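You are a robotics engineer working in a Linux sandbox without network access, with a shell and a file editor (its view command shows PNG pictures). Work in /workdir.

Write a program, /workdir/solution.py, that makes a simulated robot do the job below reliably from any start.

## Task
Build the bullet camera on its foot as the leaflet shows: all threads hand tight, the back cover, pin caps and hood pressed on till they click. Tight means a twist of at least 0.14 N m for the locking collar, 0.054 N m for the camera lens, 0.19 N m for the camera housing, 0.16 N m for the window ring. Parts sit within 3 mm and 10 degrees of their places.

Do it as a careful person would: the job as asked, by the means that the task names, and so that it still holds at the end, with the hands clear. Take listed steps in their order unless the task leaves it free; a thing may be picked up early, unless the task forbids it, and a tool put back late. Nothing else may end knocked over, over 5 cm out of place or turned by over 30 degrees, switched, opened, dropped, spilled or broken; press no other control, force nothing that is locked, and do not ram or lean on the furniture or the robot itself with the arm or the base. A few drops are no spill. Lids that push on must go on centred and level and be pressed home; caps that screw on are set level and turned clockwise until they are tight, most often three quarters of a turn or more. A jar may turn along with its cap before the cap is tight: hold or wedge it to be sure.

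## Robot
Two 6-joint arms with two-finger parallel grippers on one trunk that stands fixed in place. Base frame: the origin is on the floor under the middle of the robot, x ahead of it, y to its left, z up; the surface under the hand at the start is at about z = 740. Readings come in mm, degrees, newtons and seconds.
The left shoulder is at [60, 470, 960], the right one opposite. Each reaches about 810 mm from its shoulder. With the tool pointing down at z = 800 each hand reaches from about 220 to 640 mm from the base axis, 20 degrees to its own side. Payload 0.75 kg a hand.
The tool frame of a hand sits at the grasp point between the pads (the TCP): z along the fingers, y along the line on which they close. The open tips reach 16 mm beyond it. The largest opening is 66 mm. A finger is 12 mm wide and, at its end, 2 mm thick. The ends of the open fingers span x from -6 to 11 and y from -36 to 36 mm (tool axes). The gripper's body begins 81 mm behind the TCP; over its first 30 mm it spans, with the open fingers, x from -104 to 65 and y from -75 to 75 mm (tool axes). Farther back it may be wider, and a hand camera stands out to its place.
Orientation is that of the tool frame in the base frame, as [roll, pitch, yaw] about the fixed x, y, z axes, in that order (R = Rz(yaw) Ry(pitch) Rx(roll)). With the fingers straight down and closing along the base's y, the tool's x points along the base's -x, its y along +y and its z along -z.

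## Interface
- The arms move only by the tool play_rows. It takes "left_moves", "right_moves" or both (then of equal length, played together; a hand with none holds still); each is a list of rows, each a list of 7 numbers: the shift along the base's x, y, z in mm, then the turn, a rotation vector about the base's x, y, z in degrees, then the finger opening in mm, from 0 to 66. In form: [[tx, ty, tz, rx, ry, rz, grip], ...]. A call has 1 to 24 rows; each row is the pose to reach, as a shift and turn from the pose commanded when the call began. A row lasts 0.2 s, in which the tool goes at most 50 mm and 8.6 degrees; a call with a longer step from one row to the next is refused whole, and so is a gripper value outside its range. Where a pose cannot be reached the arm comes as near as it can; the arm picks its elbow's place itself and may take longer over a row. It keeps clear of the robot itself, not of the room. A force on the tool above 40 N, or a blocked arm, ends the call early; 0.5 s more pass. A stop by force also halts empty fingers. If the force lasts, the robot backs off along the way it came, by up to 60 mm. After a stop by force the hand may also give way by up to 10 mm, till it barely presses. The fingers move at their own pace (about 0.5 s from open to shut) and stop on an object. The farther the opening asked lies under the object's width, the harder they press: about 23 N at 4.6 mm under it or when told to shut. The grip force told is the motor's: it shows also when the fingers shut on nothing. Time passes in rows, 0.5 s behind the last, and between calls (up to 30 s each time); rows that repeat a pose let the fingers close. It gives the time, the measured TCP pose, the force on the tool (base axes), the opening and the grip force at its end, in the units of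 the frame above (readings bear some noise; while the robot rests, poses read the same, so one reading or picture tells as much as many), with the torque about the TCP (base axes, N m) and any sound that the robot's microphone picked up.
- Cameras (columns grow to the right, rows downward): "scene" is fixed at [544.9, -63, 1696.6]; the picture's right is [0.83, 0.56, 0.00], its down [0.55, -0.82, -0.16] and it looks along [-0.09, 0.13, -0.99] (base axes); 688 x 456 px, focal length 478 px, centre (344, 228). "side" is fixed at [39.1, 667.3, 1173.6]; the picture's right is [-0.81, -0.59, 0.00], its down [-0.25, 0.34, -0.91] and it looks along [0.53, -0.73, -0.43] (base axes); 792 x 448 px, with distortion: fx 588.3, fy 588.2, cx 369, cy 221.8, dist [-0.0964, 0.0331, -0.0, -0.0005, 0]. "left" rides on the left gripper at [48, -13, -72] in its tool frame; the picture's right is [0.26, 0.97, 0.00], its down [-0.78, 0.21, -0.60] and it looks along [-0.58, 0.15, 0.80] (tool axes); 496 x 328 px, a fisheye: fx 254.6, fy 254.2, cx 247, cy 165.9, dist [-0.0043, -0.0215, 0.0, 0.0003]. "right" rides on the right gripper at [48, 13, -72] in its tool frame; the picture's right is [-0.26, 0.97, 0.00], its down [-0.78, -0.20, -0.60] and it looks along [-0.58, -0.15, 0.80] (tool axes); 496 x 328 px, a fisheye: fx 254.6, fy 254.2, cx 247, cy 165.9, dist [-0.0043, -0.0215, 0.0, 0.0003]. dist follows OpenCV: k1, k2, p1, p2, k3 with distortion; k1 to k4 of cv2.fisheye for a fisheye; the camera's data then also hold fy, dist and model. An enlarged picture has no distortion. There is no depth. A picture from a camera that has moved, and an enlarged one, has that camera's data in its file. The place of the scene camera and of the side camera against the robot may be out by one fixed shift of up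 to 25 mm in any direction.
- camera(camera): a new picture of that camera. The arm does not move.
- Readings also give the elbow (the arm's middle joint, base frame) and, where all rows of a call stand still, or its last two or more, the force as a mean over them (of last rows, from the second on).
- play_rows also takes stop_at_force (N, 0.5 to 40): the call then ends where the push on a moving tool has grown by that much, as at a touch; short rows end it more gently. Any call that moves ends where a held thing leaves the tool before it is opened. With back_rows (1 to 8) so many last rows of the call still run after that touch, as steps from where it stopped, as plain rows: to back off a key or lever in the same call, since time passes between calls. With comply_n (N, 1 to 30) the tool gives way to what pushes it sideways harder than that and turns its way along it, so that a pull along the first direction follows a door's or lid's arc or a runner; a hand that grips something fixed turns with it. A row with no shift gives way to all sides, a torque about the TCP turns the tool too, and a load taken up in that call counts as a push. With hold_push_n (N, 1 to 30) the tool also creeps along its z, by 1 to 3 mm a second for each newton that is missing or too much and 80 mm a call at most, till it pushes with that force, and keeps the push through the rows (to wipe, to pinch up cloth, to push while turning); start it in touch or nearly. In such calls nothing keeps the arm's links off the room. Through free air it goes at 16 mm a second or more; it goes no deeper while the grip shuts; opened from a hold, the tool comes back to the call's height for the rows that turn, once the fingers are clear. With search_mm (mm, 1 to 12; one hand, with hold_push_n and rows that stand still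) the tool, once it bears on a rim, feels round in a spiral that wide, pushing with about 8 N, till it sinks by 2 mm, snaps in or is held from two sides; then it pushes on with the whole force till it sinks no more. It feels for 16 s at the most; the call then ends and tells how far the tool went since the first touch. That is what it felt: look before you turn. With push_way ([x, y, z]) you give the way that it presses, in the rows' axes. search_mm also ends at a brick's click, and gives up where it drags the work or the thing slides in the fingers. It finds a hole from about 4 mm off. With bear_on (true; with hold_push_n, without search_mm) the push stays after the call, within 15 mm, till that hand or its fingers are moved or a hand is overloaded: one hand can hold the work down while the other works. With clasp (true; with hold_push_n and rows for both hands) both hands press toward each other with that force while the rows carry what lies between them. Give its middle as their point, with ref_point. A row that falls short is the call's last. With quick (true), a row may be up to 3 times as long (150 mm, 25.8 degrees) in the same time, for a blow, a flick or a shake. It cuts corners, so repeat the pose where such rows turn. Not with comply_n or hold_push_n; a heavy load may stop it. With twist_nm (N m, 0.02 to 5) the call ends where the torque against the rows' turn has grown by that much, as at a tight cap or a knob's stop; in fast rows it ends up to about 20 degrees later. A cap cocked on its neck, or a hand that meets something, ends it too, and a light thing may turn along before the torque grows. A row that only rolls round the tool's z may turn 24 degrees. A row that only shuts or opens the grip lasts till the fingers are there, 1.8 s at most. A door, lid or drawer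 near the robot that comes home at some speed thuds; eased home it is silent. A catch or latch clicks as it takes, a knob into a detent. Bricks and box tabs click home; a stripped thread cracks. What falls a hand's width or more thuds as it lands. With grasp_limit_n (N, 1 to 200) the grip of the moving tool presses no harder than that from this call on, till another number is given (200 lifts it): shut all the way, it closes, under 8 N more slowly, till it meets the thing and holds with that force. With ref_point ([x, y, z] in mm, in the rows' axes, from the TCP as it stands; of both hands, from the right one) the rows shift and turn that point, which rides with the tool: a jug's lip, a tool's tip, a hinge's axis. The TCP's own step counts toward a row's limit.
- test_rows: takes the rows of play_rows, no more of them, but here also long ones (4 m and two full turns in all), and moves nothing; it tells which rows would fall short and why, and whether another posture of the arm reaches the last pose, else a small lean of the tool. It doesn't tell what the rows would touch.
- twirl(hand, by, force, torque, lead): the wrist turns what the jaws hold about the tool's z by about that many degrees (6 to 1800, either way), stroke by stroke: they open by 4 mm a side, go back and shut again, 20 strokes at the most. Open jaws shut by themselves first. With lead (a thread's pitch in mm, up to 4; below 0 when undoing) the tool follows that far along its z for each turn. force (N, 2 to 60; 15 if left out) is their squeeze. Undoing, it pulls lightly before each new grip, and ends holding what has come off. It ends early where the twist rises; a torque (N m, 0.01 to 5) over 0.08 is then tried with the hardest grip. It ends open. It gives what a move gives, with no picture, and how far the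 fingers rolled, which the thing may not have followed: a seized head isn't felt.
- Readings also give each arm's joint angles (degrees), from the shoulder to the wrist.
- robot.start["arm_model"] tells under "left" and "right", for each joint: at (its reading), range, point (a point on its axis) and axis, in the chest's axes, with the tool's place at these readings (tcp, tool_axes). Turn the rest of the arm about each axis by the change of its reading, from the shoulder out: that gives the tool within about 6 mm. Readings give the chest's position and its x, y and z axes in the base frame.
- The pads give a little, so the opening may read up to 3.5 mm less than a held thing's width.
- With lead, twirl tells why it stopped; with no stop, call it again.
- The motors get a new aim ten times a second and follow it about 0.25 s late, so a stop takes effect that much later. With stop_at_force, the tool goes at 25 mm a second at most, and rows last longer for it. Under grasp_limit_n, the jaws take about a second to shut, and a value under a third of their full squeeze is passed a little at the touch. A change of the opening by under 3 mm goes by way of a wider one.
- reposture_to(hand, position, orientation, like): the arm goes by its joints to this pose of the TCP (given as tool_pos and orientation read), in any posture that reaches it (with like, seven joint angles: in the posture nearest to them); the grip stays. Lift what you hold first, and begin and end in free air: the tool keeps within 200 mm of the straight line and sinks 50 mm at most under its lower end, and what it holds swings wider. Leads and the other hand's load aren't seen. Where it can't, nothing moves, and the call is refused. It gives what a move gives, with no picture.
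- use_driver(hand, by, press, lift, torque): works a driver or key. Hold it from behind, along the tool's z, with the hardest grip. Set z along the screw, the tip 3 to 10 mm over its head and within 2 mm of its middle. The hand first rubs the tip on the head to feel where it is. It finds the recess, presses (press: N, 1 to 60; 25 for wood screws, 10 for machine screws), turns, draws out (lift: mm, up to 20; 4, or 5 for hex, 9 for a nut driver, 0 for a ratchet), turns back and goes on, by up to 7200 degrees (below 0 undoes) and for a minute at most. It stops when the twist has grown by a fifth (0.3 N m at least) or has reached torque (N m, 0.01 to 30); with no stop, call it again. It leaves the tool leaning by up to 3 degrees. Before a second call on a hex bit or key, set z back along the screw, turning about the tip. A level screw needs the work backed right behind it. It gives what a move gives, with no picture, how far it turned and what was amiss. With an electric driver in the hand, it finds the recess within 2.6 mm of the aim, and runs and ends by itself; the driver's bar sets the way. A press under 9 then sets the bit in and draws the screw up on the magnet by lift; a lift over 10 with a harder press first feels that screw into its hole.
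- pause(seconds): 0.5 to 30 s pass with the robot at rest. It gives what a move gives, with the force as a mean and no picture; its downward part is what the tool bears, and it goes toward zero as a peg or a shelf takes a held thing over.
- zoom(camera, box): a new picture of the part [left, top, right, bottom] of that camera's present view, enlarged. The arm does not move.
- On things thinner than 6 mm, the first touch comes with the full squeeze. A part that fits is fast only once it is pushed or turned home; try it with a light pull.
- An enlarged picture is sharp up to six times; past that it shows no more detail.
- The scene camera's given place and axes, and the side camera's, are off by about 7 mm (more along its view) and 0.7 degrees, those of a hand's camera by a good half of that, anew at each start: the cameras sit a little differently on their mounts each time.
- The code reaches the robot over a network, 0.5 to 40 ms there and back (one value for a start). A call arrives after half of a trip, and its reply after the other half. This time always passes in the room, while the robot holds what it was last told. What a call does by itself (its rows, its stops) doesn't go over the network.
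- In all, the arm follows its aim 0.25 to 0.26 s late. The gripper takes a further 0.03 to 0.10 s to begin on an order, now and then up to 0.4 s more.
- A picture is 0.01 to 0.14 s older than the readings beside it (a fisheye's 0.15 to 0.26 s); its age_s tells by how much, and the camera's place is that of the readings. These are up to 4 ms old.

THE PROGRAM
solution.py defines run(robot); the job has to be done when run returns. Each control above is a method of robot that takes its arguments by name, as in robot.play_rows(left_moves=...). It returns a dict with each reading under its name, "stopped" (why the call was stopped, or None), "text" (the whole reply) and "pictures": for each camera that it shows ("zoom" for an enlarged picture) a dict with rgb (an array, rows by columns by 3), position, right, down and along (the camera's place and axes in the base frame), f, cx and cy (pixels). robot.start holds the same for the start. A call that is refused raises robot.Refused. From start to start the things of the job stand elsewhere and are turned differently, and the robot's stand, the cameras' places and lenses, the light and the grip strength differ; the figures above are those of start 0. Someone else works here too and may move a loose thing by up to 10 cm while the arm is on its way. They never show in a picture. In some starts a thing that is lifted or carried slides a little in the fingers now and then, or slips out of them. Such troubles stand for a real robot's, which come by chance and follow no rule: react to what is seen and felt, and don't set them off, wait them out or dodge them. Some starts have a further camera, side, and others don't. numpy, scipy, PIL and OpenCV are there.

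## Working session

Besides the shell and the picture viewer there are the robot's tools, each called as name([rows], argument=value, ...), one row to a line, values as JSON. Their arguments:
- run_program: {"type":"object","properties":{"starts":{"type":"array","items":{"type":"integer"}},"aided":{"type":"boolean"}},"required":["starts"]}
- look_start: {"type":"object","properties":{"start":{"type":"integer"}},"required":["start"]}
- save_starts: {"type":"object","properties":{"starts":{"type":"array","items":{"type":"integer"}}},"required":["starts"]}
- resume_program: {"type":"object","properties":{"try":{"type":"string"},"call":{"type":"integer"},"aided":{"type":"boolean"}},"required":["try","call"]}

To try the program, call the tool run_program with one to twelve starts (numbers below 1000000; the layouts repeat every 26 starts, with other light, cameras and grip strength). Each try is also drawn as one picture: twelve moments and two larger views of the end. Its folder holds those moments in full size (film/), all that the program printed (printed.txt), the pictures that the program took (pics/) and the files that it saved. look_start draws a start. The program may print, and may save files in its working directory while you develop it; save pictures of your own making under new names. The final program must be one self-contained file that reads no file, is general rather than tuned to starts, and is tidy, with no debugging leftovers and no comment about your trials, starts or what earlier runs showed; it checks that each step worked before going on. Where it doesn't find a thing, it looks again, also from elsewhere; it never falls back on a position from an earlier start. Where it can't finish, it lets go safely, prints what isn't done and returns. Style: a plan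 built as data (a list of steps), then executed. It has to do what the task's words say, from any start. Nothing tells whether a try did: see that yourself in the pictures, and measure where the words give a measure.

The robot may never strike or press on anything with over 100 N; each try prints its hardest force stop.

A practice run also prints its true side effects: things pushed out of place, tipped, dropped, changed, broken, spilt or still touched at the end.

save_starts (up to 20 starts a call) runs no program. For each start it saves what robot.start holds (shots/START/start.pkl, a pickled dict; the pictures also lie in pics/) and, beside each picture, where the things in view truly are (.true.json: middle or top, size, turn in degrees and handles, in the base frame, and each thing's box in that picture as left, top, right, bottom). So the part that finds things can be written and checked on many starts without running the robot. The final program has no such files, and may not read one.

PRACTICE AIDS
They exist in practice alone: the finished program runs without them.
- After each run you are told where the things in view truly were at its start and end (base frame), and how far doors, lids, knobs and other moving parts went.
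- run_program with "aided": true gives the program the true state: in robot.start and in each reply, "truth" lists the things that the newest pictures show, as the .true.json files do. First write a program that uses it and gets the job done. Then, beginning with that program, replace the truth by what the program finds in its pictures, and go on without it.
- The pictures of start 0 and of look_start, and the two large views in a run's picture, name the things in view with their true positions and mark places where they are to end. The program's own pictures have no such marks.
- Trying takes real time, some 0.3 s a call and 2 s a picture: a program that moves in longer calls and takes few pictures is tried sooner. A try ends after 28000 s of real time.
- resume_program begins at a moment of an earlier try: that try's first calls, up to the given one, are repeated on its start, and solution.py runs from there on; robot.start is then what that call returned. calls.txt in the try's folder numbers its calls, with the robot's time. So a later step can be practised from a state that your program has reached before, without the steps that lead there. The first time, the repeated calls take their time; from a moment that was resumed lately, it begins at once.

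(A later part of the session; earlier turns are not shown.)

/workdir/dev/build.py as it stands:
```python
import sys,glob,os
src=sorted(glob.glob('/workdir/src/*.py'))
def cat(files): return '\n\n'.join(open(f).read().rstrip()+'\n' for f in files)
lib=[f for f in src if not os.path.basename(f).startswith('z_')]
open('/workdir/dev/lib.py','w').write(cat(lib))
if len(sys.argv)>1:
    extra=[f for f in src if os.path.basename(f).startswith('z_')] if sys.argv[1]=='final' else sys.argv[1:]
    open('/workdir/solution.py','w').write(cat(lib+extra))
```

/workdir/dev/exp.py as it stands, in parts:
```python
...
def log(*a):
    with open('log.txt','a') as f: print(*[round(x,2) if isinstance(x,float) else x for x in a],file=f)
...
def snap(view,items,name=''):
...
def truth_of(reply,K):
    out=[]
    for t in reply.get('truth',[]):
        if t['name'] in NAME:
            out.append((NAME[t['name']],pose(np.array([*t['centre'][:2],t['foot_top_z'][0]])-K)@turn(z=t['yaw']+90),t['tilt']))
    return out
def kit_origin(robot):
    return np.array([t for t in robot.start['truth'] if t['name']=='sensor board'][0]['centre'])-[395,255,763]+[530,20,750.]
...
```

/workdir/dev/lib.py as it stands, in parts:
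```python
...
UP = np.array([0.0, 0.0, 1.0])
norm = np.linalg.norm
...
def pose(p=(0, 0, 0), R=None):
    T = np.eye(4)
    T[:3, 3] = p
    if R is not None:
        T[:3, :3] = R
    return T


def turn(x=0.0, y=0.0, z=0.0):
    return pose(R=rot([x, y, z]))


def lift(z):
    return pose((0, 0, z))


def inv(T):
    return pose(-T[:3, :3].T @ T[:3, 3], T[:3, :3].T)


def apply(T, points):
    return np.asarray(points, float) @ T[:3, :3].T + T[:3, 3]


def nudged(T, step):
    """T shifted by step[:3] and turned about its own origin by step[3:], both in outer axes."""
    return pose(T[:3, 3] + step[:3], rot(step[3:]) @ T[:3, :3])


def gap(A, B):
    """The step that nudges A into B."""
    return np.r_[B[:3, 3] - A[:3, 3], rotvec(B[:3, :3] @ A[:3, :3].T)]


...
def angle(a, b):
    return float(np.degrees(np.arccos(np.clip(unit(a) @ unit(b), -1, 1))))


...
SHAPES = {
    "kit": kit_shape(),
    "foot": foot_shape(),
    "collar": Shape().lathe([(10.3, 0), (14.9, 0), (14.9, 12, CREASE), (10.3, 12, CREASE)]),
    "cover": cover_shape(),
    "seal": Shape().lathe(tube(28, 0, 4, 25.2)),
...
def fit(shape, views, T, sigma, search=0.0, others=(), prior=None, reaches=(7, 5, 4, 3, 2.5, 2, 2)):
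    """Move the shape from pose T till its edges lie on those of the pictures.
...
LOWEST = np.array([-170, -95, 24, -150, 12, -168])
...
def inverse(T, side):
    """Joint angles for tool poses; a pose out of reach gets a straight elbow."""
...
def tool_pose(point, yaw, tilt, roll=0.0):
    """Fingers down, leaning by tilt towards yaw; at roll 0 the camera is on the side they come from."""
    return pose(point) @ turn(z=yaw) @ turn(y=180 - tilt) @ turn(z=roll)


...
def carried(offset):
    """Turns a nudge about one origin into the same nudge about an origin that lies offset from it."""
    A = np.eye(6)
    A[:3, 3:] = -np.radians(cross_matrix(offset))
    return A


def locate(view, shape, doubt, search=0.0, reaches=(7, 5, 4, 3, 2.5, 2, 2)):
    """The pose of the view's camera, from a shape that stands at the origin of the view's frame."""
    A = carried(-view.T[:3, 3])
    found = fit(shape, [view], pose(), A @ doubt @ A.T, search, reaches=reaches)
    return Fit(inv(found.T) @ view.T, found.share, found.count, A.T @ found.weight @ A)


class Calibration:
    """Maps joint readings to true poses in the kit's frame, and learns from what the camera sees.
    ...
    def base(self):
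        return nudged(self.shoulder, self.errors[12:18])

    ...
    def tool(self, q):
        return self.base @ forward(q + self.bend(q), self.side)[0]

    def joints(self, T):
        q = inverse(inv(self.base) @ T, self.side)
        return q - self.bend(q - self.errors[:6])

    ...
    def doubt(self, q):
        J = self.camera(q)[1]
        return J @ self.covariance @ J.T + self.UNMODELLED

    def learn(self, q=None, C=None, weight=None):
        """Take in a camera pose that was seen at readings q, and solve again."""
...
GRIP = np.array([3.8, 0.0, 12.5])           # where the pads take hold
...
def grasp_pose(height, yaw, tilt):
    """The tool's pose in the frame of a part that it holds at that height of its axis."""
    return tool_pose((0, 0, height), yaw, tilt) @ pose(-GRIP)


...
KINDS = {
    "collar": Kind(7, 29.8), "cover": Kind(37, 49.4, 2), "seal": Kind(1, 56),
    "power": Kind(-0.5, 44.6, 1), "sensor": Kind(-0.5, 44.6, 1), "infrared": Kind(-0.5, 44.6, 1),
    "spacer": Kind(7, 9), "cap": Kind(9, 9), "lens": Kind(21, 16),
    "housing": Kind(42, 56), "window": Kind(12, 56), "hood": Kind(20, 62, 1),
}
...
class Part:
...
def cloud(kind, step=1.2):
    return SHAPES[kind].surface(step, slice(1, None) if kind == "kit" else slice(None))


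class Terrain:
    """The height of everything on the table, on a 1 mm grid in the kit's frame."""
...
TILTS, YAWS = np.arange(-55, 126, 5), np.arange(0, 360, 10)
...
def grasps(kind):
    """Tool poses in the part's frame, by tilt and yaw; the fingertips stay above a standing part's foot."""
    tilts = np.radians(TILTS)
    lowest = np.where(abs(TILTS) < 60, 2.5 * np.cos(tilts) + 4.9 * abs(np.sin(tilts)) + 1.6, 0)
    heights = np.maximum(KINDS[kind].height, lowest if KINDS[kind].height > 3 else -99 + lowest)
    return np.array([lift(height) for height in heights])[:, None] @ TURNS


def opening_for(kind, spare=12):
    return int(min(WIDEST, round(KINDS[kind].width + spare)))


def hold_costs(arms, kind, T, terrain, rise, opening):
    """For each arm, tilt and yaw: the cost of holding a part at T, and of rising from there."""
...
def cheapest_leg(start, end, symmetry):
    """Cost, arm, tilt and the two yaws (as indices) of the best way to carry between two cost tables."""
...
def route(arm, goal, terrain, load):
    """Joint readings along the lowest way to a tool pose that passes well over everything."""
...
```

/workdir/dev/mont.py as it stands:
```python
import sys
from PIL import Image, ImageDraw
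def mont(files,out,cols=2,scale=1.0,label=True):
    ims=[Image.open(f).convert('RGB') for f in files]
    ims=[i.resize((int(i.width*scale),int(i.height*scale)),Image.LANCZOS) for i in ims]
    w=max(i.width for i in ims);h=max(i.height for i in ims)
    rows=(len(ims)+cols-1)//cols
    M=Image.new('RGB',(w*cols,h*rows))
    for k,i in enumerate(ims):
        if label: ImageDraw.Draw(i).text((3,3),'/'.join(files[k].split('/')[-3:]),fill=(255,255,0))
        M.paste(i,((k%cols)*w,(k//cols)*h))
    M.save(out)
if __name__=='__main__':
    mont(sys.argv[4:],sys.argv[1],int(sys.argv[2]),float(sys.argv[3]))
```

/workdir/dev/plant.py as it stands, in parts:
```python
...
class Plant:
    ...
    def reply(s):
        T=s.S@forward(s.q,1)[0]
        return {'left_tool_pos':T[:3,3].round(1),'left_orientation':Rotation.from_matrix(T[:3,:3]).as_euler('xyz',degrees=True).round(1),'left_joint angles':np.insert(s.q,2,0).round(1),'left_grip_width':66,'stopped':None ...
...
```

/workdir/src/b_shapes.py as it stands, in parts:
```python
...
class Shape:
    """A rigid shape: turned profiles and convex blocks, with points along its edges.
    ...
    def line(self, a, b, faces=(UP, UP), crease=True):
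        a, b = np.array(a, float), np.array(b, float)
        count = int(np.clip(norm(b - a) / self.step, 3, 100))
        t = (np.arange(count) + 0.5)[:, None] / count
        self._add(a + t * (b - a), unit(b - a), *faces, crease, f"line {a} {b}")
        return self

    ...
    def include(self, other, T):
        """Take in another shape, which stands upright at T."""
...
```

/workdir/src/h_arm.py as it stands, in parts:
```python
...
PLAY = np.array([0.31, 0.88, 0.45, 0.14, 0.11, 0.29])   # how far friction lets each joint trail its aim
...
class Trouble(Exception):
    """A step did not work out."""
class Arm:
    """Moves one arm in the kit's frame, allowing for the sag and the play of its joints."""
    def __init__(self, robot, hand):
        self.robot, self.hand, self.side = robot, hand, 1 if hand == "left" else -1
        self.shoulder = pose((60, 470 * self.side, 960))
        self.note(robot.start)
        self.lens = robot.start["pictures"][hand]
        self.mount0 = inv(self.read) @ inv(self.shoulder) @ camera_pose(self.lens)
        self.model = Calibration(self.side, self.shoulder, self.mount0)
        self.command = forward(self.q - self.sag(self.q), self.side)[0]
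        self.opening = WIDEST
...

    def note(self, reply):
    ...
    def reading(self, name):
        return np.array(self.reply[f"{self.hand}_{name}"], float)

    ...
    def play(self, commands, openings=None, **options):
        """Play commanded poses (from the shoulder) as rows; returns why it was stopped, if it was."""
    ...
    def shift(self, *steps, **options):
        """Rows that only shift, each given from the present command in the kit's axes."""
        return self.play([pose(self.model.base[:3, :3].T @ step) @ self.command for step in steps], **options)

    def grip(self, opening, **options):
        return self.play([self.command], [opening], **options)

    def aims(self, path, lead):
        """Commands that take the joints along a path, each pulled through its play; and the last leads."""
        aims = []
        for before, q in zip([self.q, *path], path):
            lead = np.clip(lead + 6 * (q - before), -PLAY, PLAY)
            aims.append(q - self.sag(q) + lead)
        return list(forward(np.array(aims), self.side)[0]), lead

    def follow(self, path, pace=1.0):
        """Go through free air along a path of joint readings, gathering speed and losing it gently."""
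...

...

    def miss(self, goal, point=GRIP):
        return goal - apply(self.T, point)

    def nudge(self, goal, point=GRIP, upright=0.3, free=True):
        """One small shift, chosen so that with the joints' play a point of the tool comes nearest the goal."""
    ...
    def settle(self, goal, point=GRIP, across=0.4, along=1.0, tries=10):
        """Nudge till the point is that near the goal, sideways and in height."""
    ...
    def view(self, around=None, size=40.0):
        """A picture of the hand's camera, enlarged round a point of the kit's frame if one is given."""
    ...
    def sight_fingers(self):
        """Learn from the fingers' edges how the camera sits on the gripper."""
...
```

```bash
cd /workdir && python - <<'E'
s=open('src/h_arm.py').read()
s=s.replace('''    def miss(self''','''    def glide(self, goal, pace=1.0):
        """Go through free air on a straight line."""
        start = self.T
        step = gap(start, goal)
        count = int(norm(step[:3]) / 8) + 1
        return self.follow([self.model.joints(nudged(start, step * (i + 1) / count)) for i in range(count)], pace)

    def miss(self''')
s=s.replace('''        self.held = None
''','''        self.held, self.hold = None, None   # the part in the fingers, and its pose in the tool's frame
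''')
open('src/h_arm.py','w').write(s)
E
cat > src/k_handling.py <<'E'
# ---------------------------------------------------------------- handling parts

def spread(sigmas, T, about):
    """Covariance of a nudge of T, from spreads along and about the axes of another pose."""
    A = carried(T[:3, 3] - about[:3, 3]) @ np.kron(np.eye(2), about[:3, :3])
    return A @ np.diag(np.square(sigmas)) @ A.T


class Bench:
    """The two arms and what is known of the things before them."""

    def __init__(self, robot):
        self.robot = robot
        self.arms = [Arm(robot, hand) for hand in ("left", "right")]
        self.parts = []
        self.clutter = None

    def resting(self, *without):
        return [p for p in self.parts if p not in without and all(p is not arm.held for arm in self.arms)]

    def terrain(self, *without):
        return Terrain(self.resting(*without), self.clutter)

    def screens(self, part, reach=110):
        """What may hide that part."""
        for arm in self.arms:
            if arm.held:
                arm.held.T = arm.T @ arm.hold
        return [(p.shape, p.T) for p in self.parts if p is not part and norm(p.middle - part.middle) < reach]

    def travel(self, arm, goal):
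        load = apply(arm.hold, cloud(arm.held.kind, 4)) if arm.held else np.zeros((0, 3))
        if arm.follow(route(arm, goal, self.terrain(), load)):
            raise Trouble("the arm was stopped on its way")

    def look_at(self, arm, part):
        arm.shift(np.zeros(3))
        return arm.view(part.middle, 12 + 0.6 * np.ptp(cloud(part.kind), axis=0).max())

    def measure(self, part, views, sigma, search):
        return fit(part.shape, views, part.T, sigma, search, self.screens(part))

    def measure_held(self, arm, view, search=2.0):
        part = arm.held
        part.T = arm.T @ arm.hold
        found = self.measure(part, [view], spread((0.8, 0.2, 0.8, 1, 4, 1), part.T, arm.T @ pose(GRIP)), search)
        arm.hold = inv(arm.T) @ found.T
        return found
E
cat > dev/x_base.py <<'E'
W=Shape().include(SHAPES['kit'],pose()).include(SHAPES['foot'],pose())
for n,at in(('seal',(45,231,8)),('power',(-45,235,8)),('sensor',(-135,235,8)),('infrared',(-135,155,8))): W.include(SHAPES[n],pose(at))
def go(arm,T,**kw): return arm.follow([arm.model.joints(T)],**kw)
def sight(arm,first=False,name=''):
    v=arm.view(); C=v.T; doubt=arm.model.doubt(v.q); best=None
    for roll in ((0,-2.5,2.5,-5,5) if first else (0,)):
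        v.T=C@turn(z=roll)
        f=locate(v,W,doubt*4,40 if first else 8,(10,8,6,5,4,3,2.5,2,2))
        if best is None or f.share>best.share: best=f
        if f.share>.75: break
    if best.share>.5: arm.model.learn(v.q,best.T,best.weight)
    log('sight',arm.hand,best.share,best.count,gap(C,best.T)); v.T=best.T; snap(v,[(W,pose())],'sight')
def heading(arm,p):
    d=np.array(p)[:2]-arm.model.base[:2,3]; return np.degrees(np.arctan2(d[1],d[0]))
def need_tilt(arm,p,dyaw=0,j3=32,rise=35):
    for t in range(0,60,2):
        if all(arm.model.joints(pose(p)@lift(z)@grasp_pose(0,heading(arm,p)+s*dyaw,t))[2]>j3 for z in (0,rise) for s in (-1,1)): return t
def setup(robot,hands):
    K=kit_origin(robot); b=Bench(robot); b.K=K
    b.parts=[Part('foot',pose(),True)]+[Part(n,T) for n,T,t in truth_of(robot.start,K)]
    for a in b.arms:
        a.model=Calibration(a.side,pose(-K)@a.shoulder,a.mount0); a.park=inverse(inv(a.shoulder)@tool_pose([330,a.side*440,1020],0,0),a.side); a.follow([a.park])
    for a in b.arms:
        if a.hand not in hands: continue
        s=a.side
        for i,(p,yaw,tilt,g) in enumerate([((-190,s*110,190),-s*10,0,66),((-120,s*120,150),-s*55,0,40),((-130,s*20,140),-s*10,15,66),((-40,s*170,130),-s*70,15,66),((-10,s*10,110),-s*45,None,66)]):
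            a.opening=g
            if tilt is None: tilt=need_tilt(a,p); yaw=heading(a,p)
            go(a,tool_pose(p,yaw,tilt)); a.shift(np.zeros(3))
            if i<2: f=a.sight_fingers(); log('fingers',f.share,a.model.errors[18:])
            sight(a,i<2)
        log('errors',a.model.errors)
        if len(hands)>1: a.follow([a.park])
    return b
def save(b,tag):
    r=b.robot; b.robot=None
    for a in b.arms: a.robot=None
    pickle.dump(b,open(f'ck_{tag}.pkl','wb')); b.robot=r
    for a in b.arms: a.robot=r
    log('CHECKPOINT',tag,'call',r.n)
def restore(robot,f):
    class U(pickle.Unpickler):
        def find_class(s,m,n): return globals()[n] if n in('Bench','Arm','Part','Calibration','Job','Grasp','Kind','Step') else super().find_class(m,n)
    b=U(open('/workdir/runs/'+f,'rb')).load(); b.robot=robot
    for a in b.arms: a.robot=robot
    return b
def state(a,*x): log(*x,'t',a.reply['time'],'w',a.width,'F',a.reading('force'),'M',a.reading('moment'),'gf',a.reading('gripper_force'),'lead',a.lead,[l for l in a.reply['text'].split('\n') if not l.startswith(('left','right','time','chest','truth'))] or '')
def pick(b,part,target,rise=25,arms=None):
    k=KINDS[part.kind]; op=opening_for(part.kind); top=np.ptp(cloud(part.kind)[:,2]); up=top-k.height+16; arms=arms or b.arms
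    c0=hold_costs(arms,part.kind,part.T,b.terrain(part),up,op); c1=hold_costs(arms,part.kind,target,b.terrain(part),rise,opening_for(part.kind,4)); c1[:,TILTS<0]=np.inf
    cost,ai,ti,y0,y1=cheapest_leg(c0,c1,k.symmetry); a=arms[ai]; G=grasps(part.kind)[ti,y0]; G1=grasps(part.kind)[ti,y1]
    log('plan',part.kind,cost,a.hand,TILTS[ti],YAWS[y0],YAWS[y1])
    for o in b.arms:
        if o is not a and abs(o.q-o.park).max()>5: b.travel(o,o.model.tool(o.park))
    a.opening=op; b.travel(a,lift(up)@part.T@G)
    v=b.look_at(a,part); f=b.measure(part,[v],[3,3,.8,.5,.5,4 if k.symmetry else .01],6); log('seen',f.share,f.count,gap(part.T,f.T)); part.T=f.T; snap(v,[(part.shape,f.T)],part.kind)
    T=part.T@G; P=apply(T,GRIP)
    if op-k.width<8: a.glide(lift(top-k.height+6)@T); log(a.settle(P+UP*(top-k.height+5),across=.5,along=2))
    else: a.glide(lift(4)@T); log('glide',a.miss(P+4*UP))
    log('settle',a.settle(P,across=.7,along=.8),gap(a.T,T)[3:])
    T0=a.T; a.grip(0,grasp_limit_n=k.squeeze); a.grip(0); state(a,'closed',gap(T0,a.T))
    a.held=part; a.hold=inv(a.T)@part.T; a.hold[1,3]-=apply(a.hold,(0,0,k.height))[1]; H=a.hold
    a.glide(lift(up)@a.T); state(a,'lifted')
    v=b.look_at(a,part); f=b.measure_held(a,v); log('held',f.share,f.count,gap(H,a.hold)); snap(v,[(part.shape,f.T)],'held')
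    return a,target@G1@inv(G)
def hover(b,a,base,T,gapz):
    """bring the held part gapz over pose T; measure base and held; returns T corrected"""
    part=a.held; b.travel(a,lift(gapz+12)@T@inv(a.hold)); a.glide(lift(gapz)@T@inv(a.hold)); a.shift(np.zeros(3))
    v=a.view(T[:3,3]+UP*gapz/2,45); H=a.hold
    f=b.measure(base,[v],[1.5,1.5,1,.4,.4,.5],3); log('base',f.share,f.count,gap(base.T,f.T)); T=f.T@inv(base.T)@T
    g=b.measure_held(a,v); log('held',g.share,g.count,gap(H,a.hold),'tilt',angle(g.T[:3,2],UP)); snap(v,[(part.shape,g.T),(base.shape,f.T)],'hover')
    return T
E
cat > dev/x_a.py <<'E'
def run2(robot):
    b=setup(robot,['left']); save(b,'cal')
    part=[p for p in b.parts if p.kind=='collar'][0]; foot=b.parts[0]
    a,T=pick(b,part,lift(42),arms=b.arms[:1])
    T=hover(b,a,foot,T,8); pt=a.hold[:3,3]; P=T[:3,3]
    log(a.settle(P+UP*4,pt,along=1.5)); save(b,'hover')
    for k in range(8):
        z=apply(a.T,pt)[2]; m=a.nudge(np.r_[P[:2],z-2],pt,free=z>P[2]+2); state(a,'down',apply(a.T,pt)-P)
        if k>2 and z-apply(a.T,pt)[2]<.5 and z<P[2]+1: break
    v=a.view(P,45); snap(v,[(part.shape,a.T@a.hold),(foot.shape,foot.T)],'down'); save(b,'down')
    T0=a.T; lead=a.lead
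    for k in range(1,9):
        Tk=pose(P)@turn(z=-6*k)@pose(-P)@T0; q=a.model.joints(Tk)
        if q[2]<LOWEST[2]+2: break
        c,lead=a.aims([q],np.clip(lead,-PLAY,PLAY)); a.play([pose((0,0,-3))@c[0]]); state(a,'turn',k*6,apply(a.T,pt)-P)
    v=a.view(P,45); snap(v,[(part.shape,a.T@a.hold),(foot.shape,foot.T)],'turned')
    a.grip(44); state(a,'open',apply(a.T,pt)-P); v=a.view(P,45); snap(v,[(part.shape,a.T@a.hold),(foot.shape,foot.T)],'open'); save(b,'open')
E
python dev/build.py dev/exp.py dev/x_base.py dev/x_a.py
```

```text
(no output)
```

run_program(starts=[15], aided=true)

```text
start 15: the program ran to its end; ended at 24 s after 19 calls; force stops 0; side effects: none; picture: runs/017_start15/film.png
truly, at the start (base frame, mm): sealing ring middle [575.0, 251.0, 760.0], turned -90.0 degrees; power board middle [485.0, 255.0, 763.0], turned -90.0 degrees; sensor board middle [395.0, 255.0, 763.0], turned -90.0 degrees; infrared board middle [395.0, 175.0, 762.0], turned -90.0 degrees; short spacer middle [650.0, 269.0, 745.0], turned 21.0 degrees; short spacer middle [293.0, 100.0, 745.0], turned -100.0 degrees; short spacer middle [307.0, 238.0, 744.0], turned -88.0 degrees; locking collar middle [361.0, 89.0, 756.0], turned 136.0 degrees; back cover middle [582.0, 112.0, 788.0], turned 6.0 degrees; camera lens middle [619.0, -207.0, 763.0], turned 95.0 degrees; pin cap middle [455.0, -158.0, 756.0], turned 35.0 degrees; pin cap middle [332.0, -97.0, 756.0], turned -107.0 degrees; camera housing middle [539.0, -147.0, 777.0], turned 19.0 degrees; window ring middle [440.0, 75.0, 758.0], turned -103.0 degrees; sun hood middle [540.0, -261.0, 773.0], turned 95.0 degrees; camera kit board middle [480.0, 20.0, 752.0], turned -90.0 degrees
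truly, at the end (base frame, mm): sealing ring middle [575.0, 251.0, 760.0], turned -90.0 degrees; power board middle [485.0, 255.0, 763.0], turned -90.0 degrees; sensor board middle [395.0, 255.0, 763.0], turned -90.0 degrees; infrared board middle [395.0, 175.0, 762.0], turned -90.0 degrees; short spacer middle [650.0, 269.0, 745.0], turned 21.0 degrees; short spacer middle [293.0, 100.0, 745.0], turned -100.0 degrees; short spacer middle [612.0, 49.0, 755.0], turned 43.0 degrees; short spacer middle [307.0, 238.0, 744.0], turned -88.0 degrees; locking collar middle [361.0, 89.0, 756.0], turned 136.0 degrees; back cover middle [582.0, 112.0, 788.0], turned 6.0 degrees; camera lens middle [619.0, -207.0, 763.0], turned 95.0 degrees; pin cap middle [455.0, -158.0, 756.0], turned 35.0 degrees; pin cap middle [332.0, -97.0, 756.0], turned -107.0 degrees; camera housing middle [539.0, -147.0, 777.0], turned 19.0 degrees; window ring middle [440.0, 75.0, 758.0], turned -103.0 degrees; sun hood middle [540.0, -261.0, 773.0], turned 95.0 degrees
```

```bash
cd /workdir && tail -n +9 runs/017_start15/log.txt; python dev/mont.py /tmp/a.png 3 0.9 $(ls runs/017_start15/v*.jpg | tail -6)
```

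```text
Traceback (most recent call last):
  File "solution.py", line 1108, in run
    try: run2(Spy(robot))
         ~~~~^^^^^^^^^^^^
  File "solution.py", line 1187, in run2
    b=setup(robot,['left']); save(b,'cal')
                             ~~~~^^^^^^^^^
  File "solution.py", line 1149, in save
    pickle.dump(b,open(f'ck_{tag}.pkl','wb')); b.robot=r
    ~~~~~~~~~~~^^^^^^^^^^^^^^^^^^^^^^^^^^^^^^
_pickle.PicklingError: Can't pickle <class '<run_path>.Bench'>: import of module '<run_path>' failed
```

View /tmp/a.png

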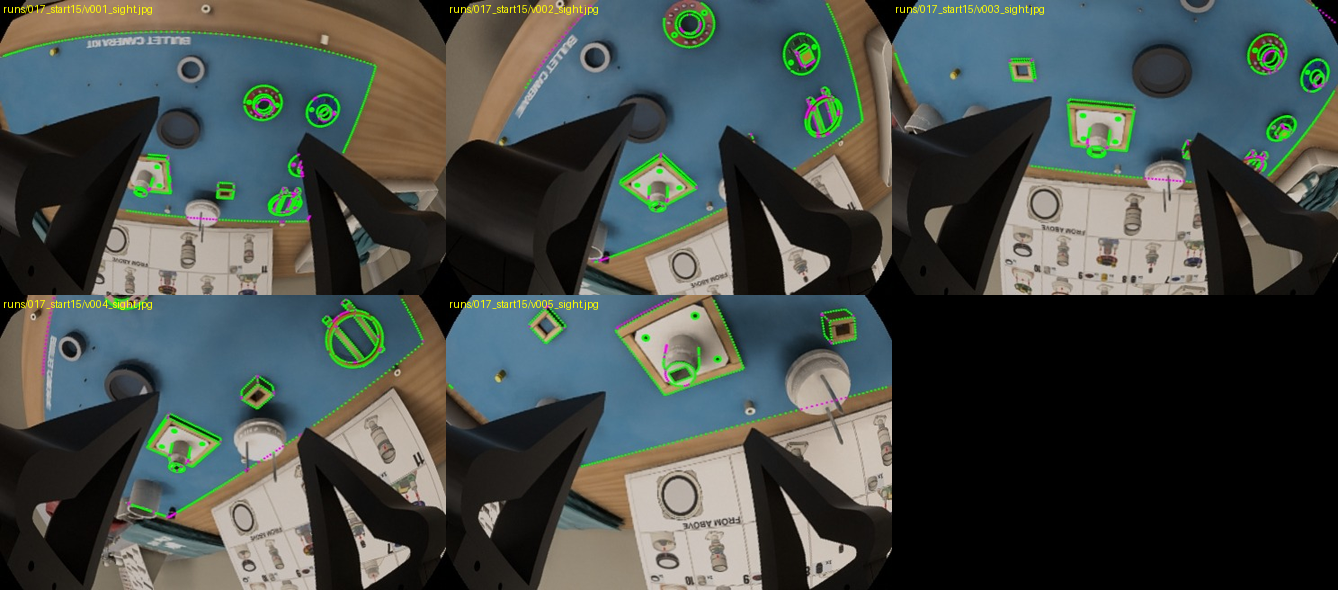

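```bash
cd /workdir; ls -la . dev src; wc -l src/* dev/*.py
```

```text
.:
total 92
drwxr-xr-x  8 agent agent  4096 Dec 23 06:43 .
drwxr-xr-x 22 root  root   4096 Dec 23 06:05 ..
drwxr-xr-x  3 agent agent  4096 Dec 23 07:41 dev
drwxr-xr-x  2 agent agent  4096 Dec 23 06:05 pics
drwxr-xr-x 31 agent agent  4096 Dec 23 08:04 runs
drwxr-xr-x 28 agent agent  4096 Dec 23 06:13 shots
-rw-r--r--  1 agent agent 55151 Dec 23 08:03 solution.py
drwxr-xr-x  2 agent agent  4096 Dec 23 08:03 src
drwxr-xr-x  3 agent agent  4096 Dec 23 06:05 start0

dev:
total 164
drwxr-xr-x 3 agent agent  4096 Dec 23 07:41 .
drwxr-xr-x 8 agent agent  4096 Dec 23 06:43 ..
drwxr-xr-x 2 agent agent  4096 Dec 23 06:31 __pycache__
-rw-r--r-- 1 agent agent   443 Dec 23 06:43 build.py
-rw-r--r-- 1 agent agent  2616 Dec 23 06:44 cal1.py
-rw-r--r-- 1 agent agent   985 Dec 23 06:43 draw.py
-rw-r--r-- 1 agent agent  2100 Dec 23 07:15 exp.py
-rw-r--r-- 1 agent agent  1723 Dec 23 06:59 fing1.py
-rw-r--r-- 1 agent agent  3350 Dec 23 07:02 fing2.py
-rw-r--r-- 1 agent agent  1711 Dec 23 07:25 fitplay.py
-rw-r--r-- 1 agent agent  5477 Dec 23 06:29 kin.py
-rw-r--r-- 1 agent agent  1172 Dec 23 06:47 kin2.py
-rw-r--r-- 1 agent agent  2464 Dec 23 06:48 kin3.py
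-rw-r--r-- 1 agent agent 47072 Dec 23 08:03 lib.py
-rw-r--r-- 1 agent agent  2241 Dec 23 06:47 loc1.py
-rw-r--r-- 1 agent agent   560 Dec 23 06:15 m1.py
-rw-r--r-- 1 agent agent   655 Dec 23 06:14 mont.py
-rw-r--r-- 1 agent agent  2466 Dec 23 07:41 plant.py
-rw-r--r-- 1 agent agent  1052 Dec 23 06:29 plot.py
-rw-r--r-- 1 agent agent  1500 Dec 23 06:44 prof.py
-rw-r--r-- 1 agent agent   287 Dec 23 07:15 rd.py
-rw-r--r-- 1 agent agent  2828 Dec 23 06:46 resid.py
-rw-r--r-- 1 agent agent  1113 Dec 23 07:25 ser.py
-rw-r--r-- 1 agent agent   563 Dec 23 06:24 show.py
-rw-r--r-- 1 agent agent   700 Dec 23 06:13 tab.py
-rw-r--r-- 1 agent agent  1068 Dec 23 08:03 x_a.py
-rw-r--r-- 1 agent agent  4905 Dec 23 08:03 x_base.py
-rw-r--r-- 1 agent agent  1481 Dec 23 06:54 x_play.py

src:
total 68
drwxr-xr-x 2 agent agent 4096 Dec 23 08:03 .
drwxr-xr-x 8 agent agent 4096 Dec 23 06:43 ..
-rw-r--r-- 1 agent agent 1972 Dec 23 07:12 a_maths.py
-rw-r--r-- 1 agent agent 7961 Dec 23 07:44 b_shapes.py
-rw-r--r-- 1 agent agent 3634 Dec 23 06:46 c_parts.py
-rw-r--r-- 1 agent agent 7787 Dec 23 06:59 d_vision.py
-rw-r--r-- 1 agent agent 2870 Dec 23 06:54 e_kinematics.py
-rw-r--r-- 1 agent agent 3706 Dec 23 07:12 f_calibration.py
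-rw-r--r-- 1 agent agent 1859 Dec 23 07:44 g_gripper.py
-rw-r--r-- 1 agent agent 8776 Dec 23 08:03 h_arm.py
-rw-r--r-- 1 agent agent 2868 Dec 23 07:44 i_bench.py
-rw-r--r-- 1 agent agent 3680 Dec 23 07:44 j_planning.py
-rw-r--r-- 1 agent agent 1939 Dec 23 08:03 k_handling.py
    87 src/a_maths.py
   158 src/b_shapes.py
    88 src/c_parts.py
   153 src/d_vision.py
    60 src/e_kinematics.py
    88 src/f_calibration.py
    44 src/g_gripper.py
   173 src/h_arm.py
    73 src/i_bench.py
    77 src/j_planning.py
    48 src/k_handling.py
     8 dev/build.py
    51 dev/cal1.py
    22 dev/draw.py
    38 dev/exp.py
    31 dev/fing1.py
    55 dev/fing2.py
    29 dev/fitplay.py
   115 dev/kin.py
    29 dev/kin2.py
    46 dev/kin3.py
  1069 dev/lib.py
    44 dev/loc1.py
    12 dev/m1.py
    14 dev/mont.py
    37 dev/plant.py
    18 dev/plot.py
    27 dev/prof.py
    10 dev/rd.py
    47 dev/resid.py
    19 dev/ser.py
    11 dev/show.py
    10 dev/tab.py
    17 dev/x_a.py
    72 dev/x_base.py
    26 dev/x_play.py
  2906 total
```

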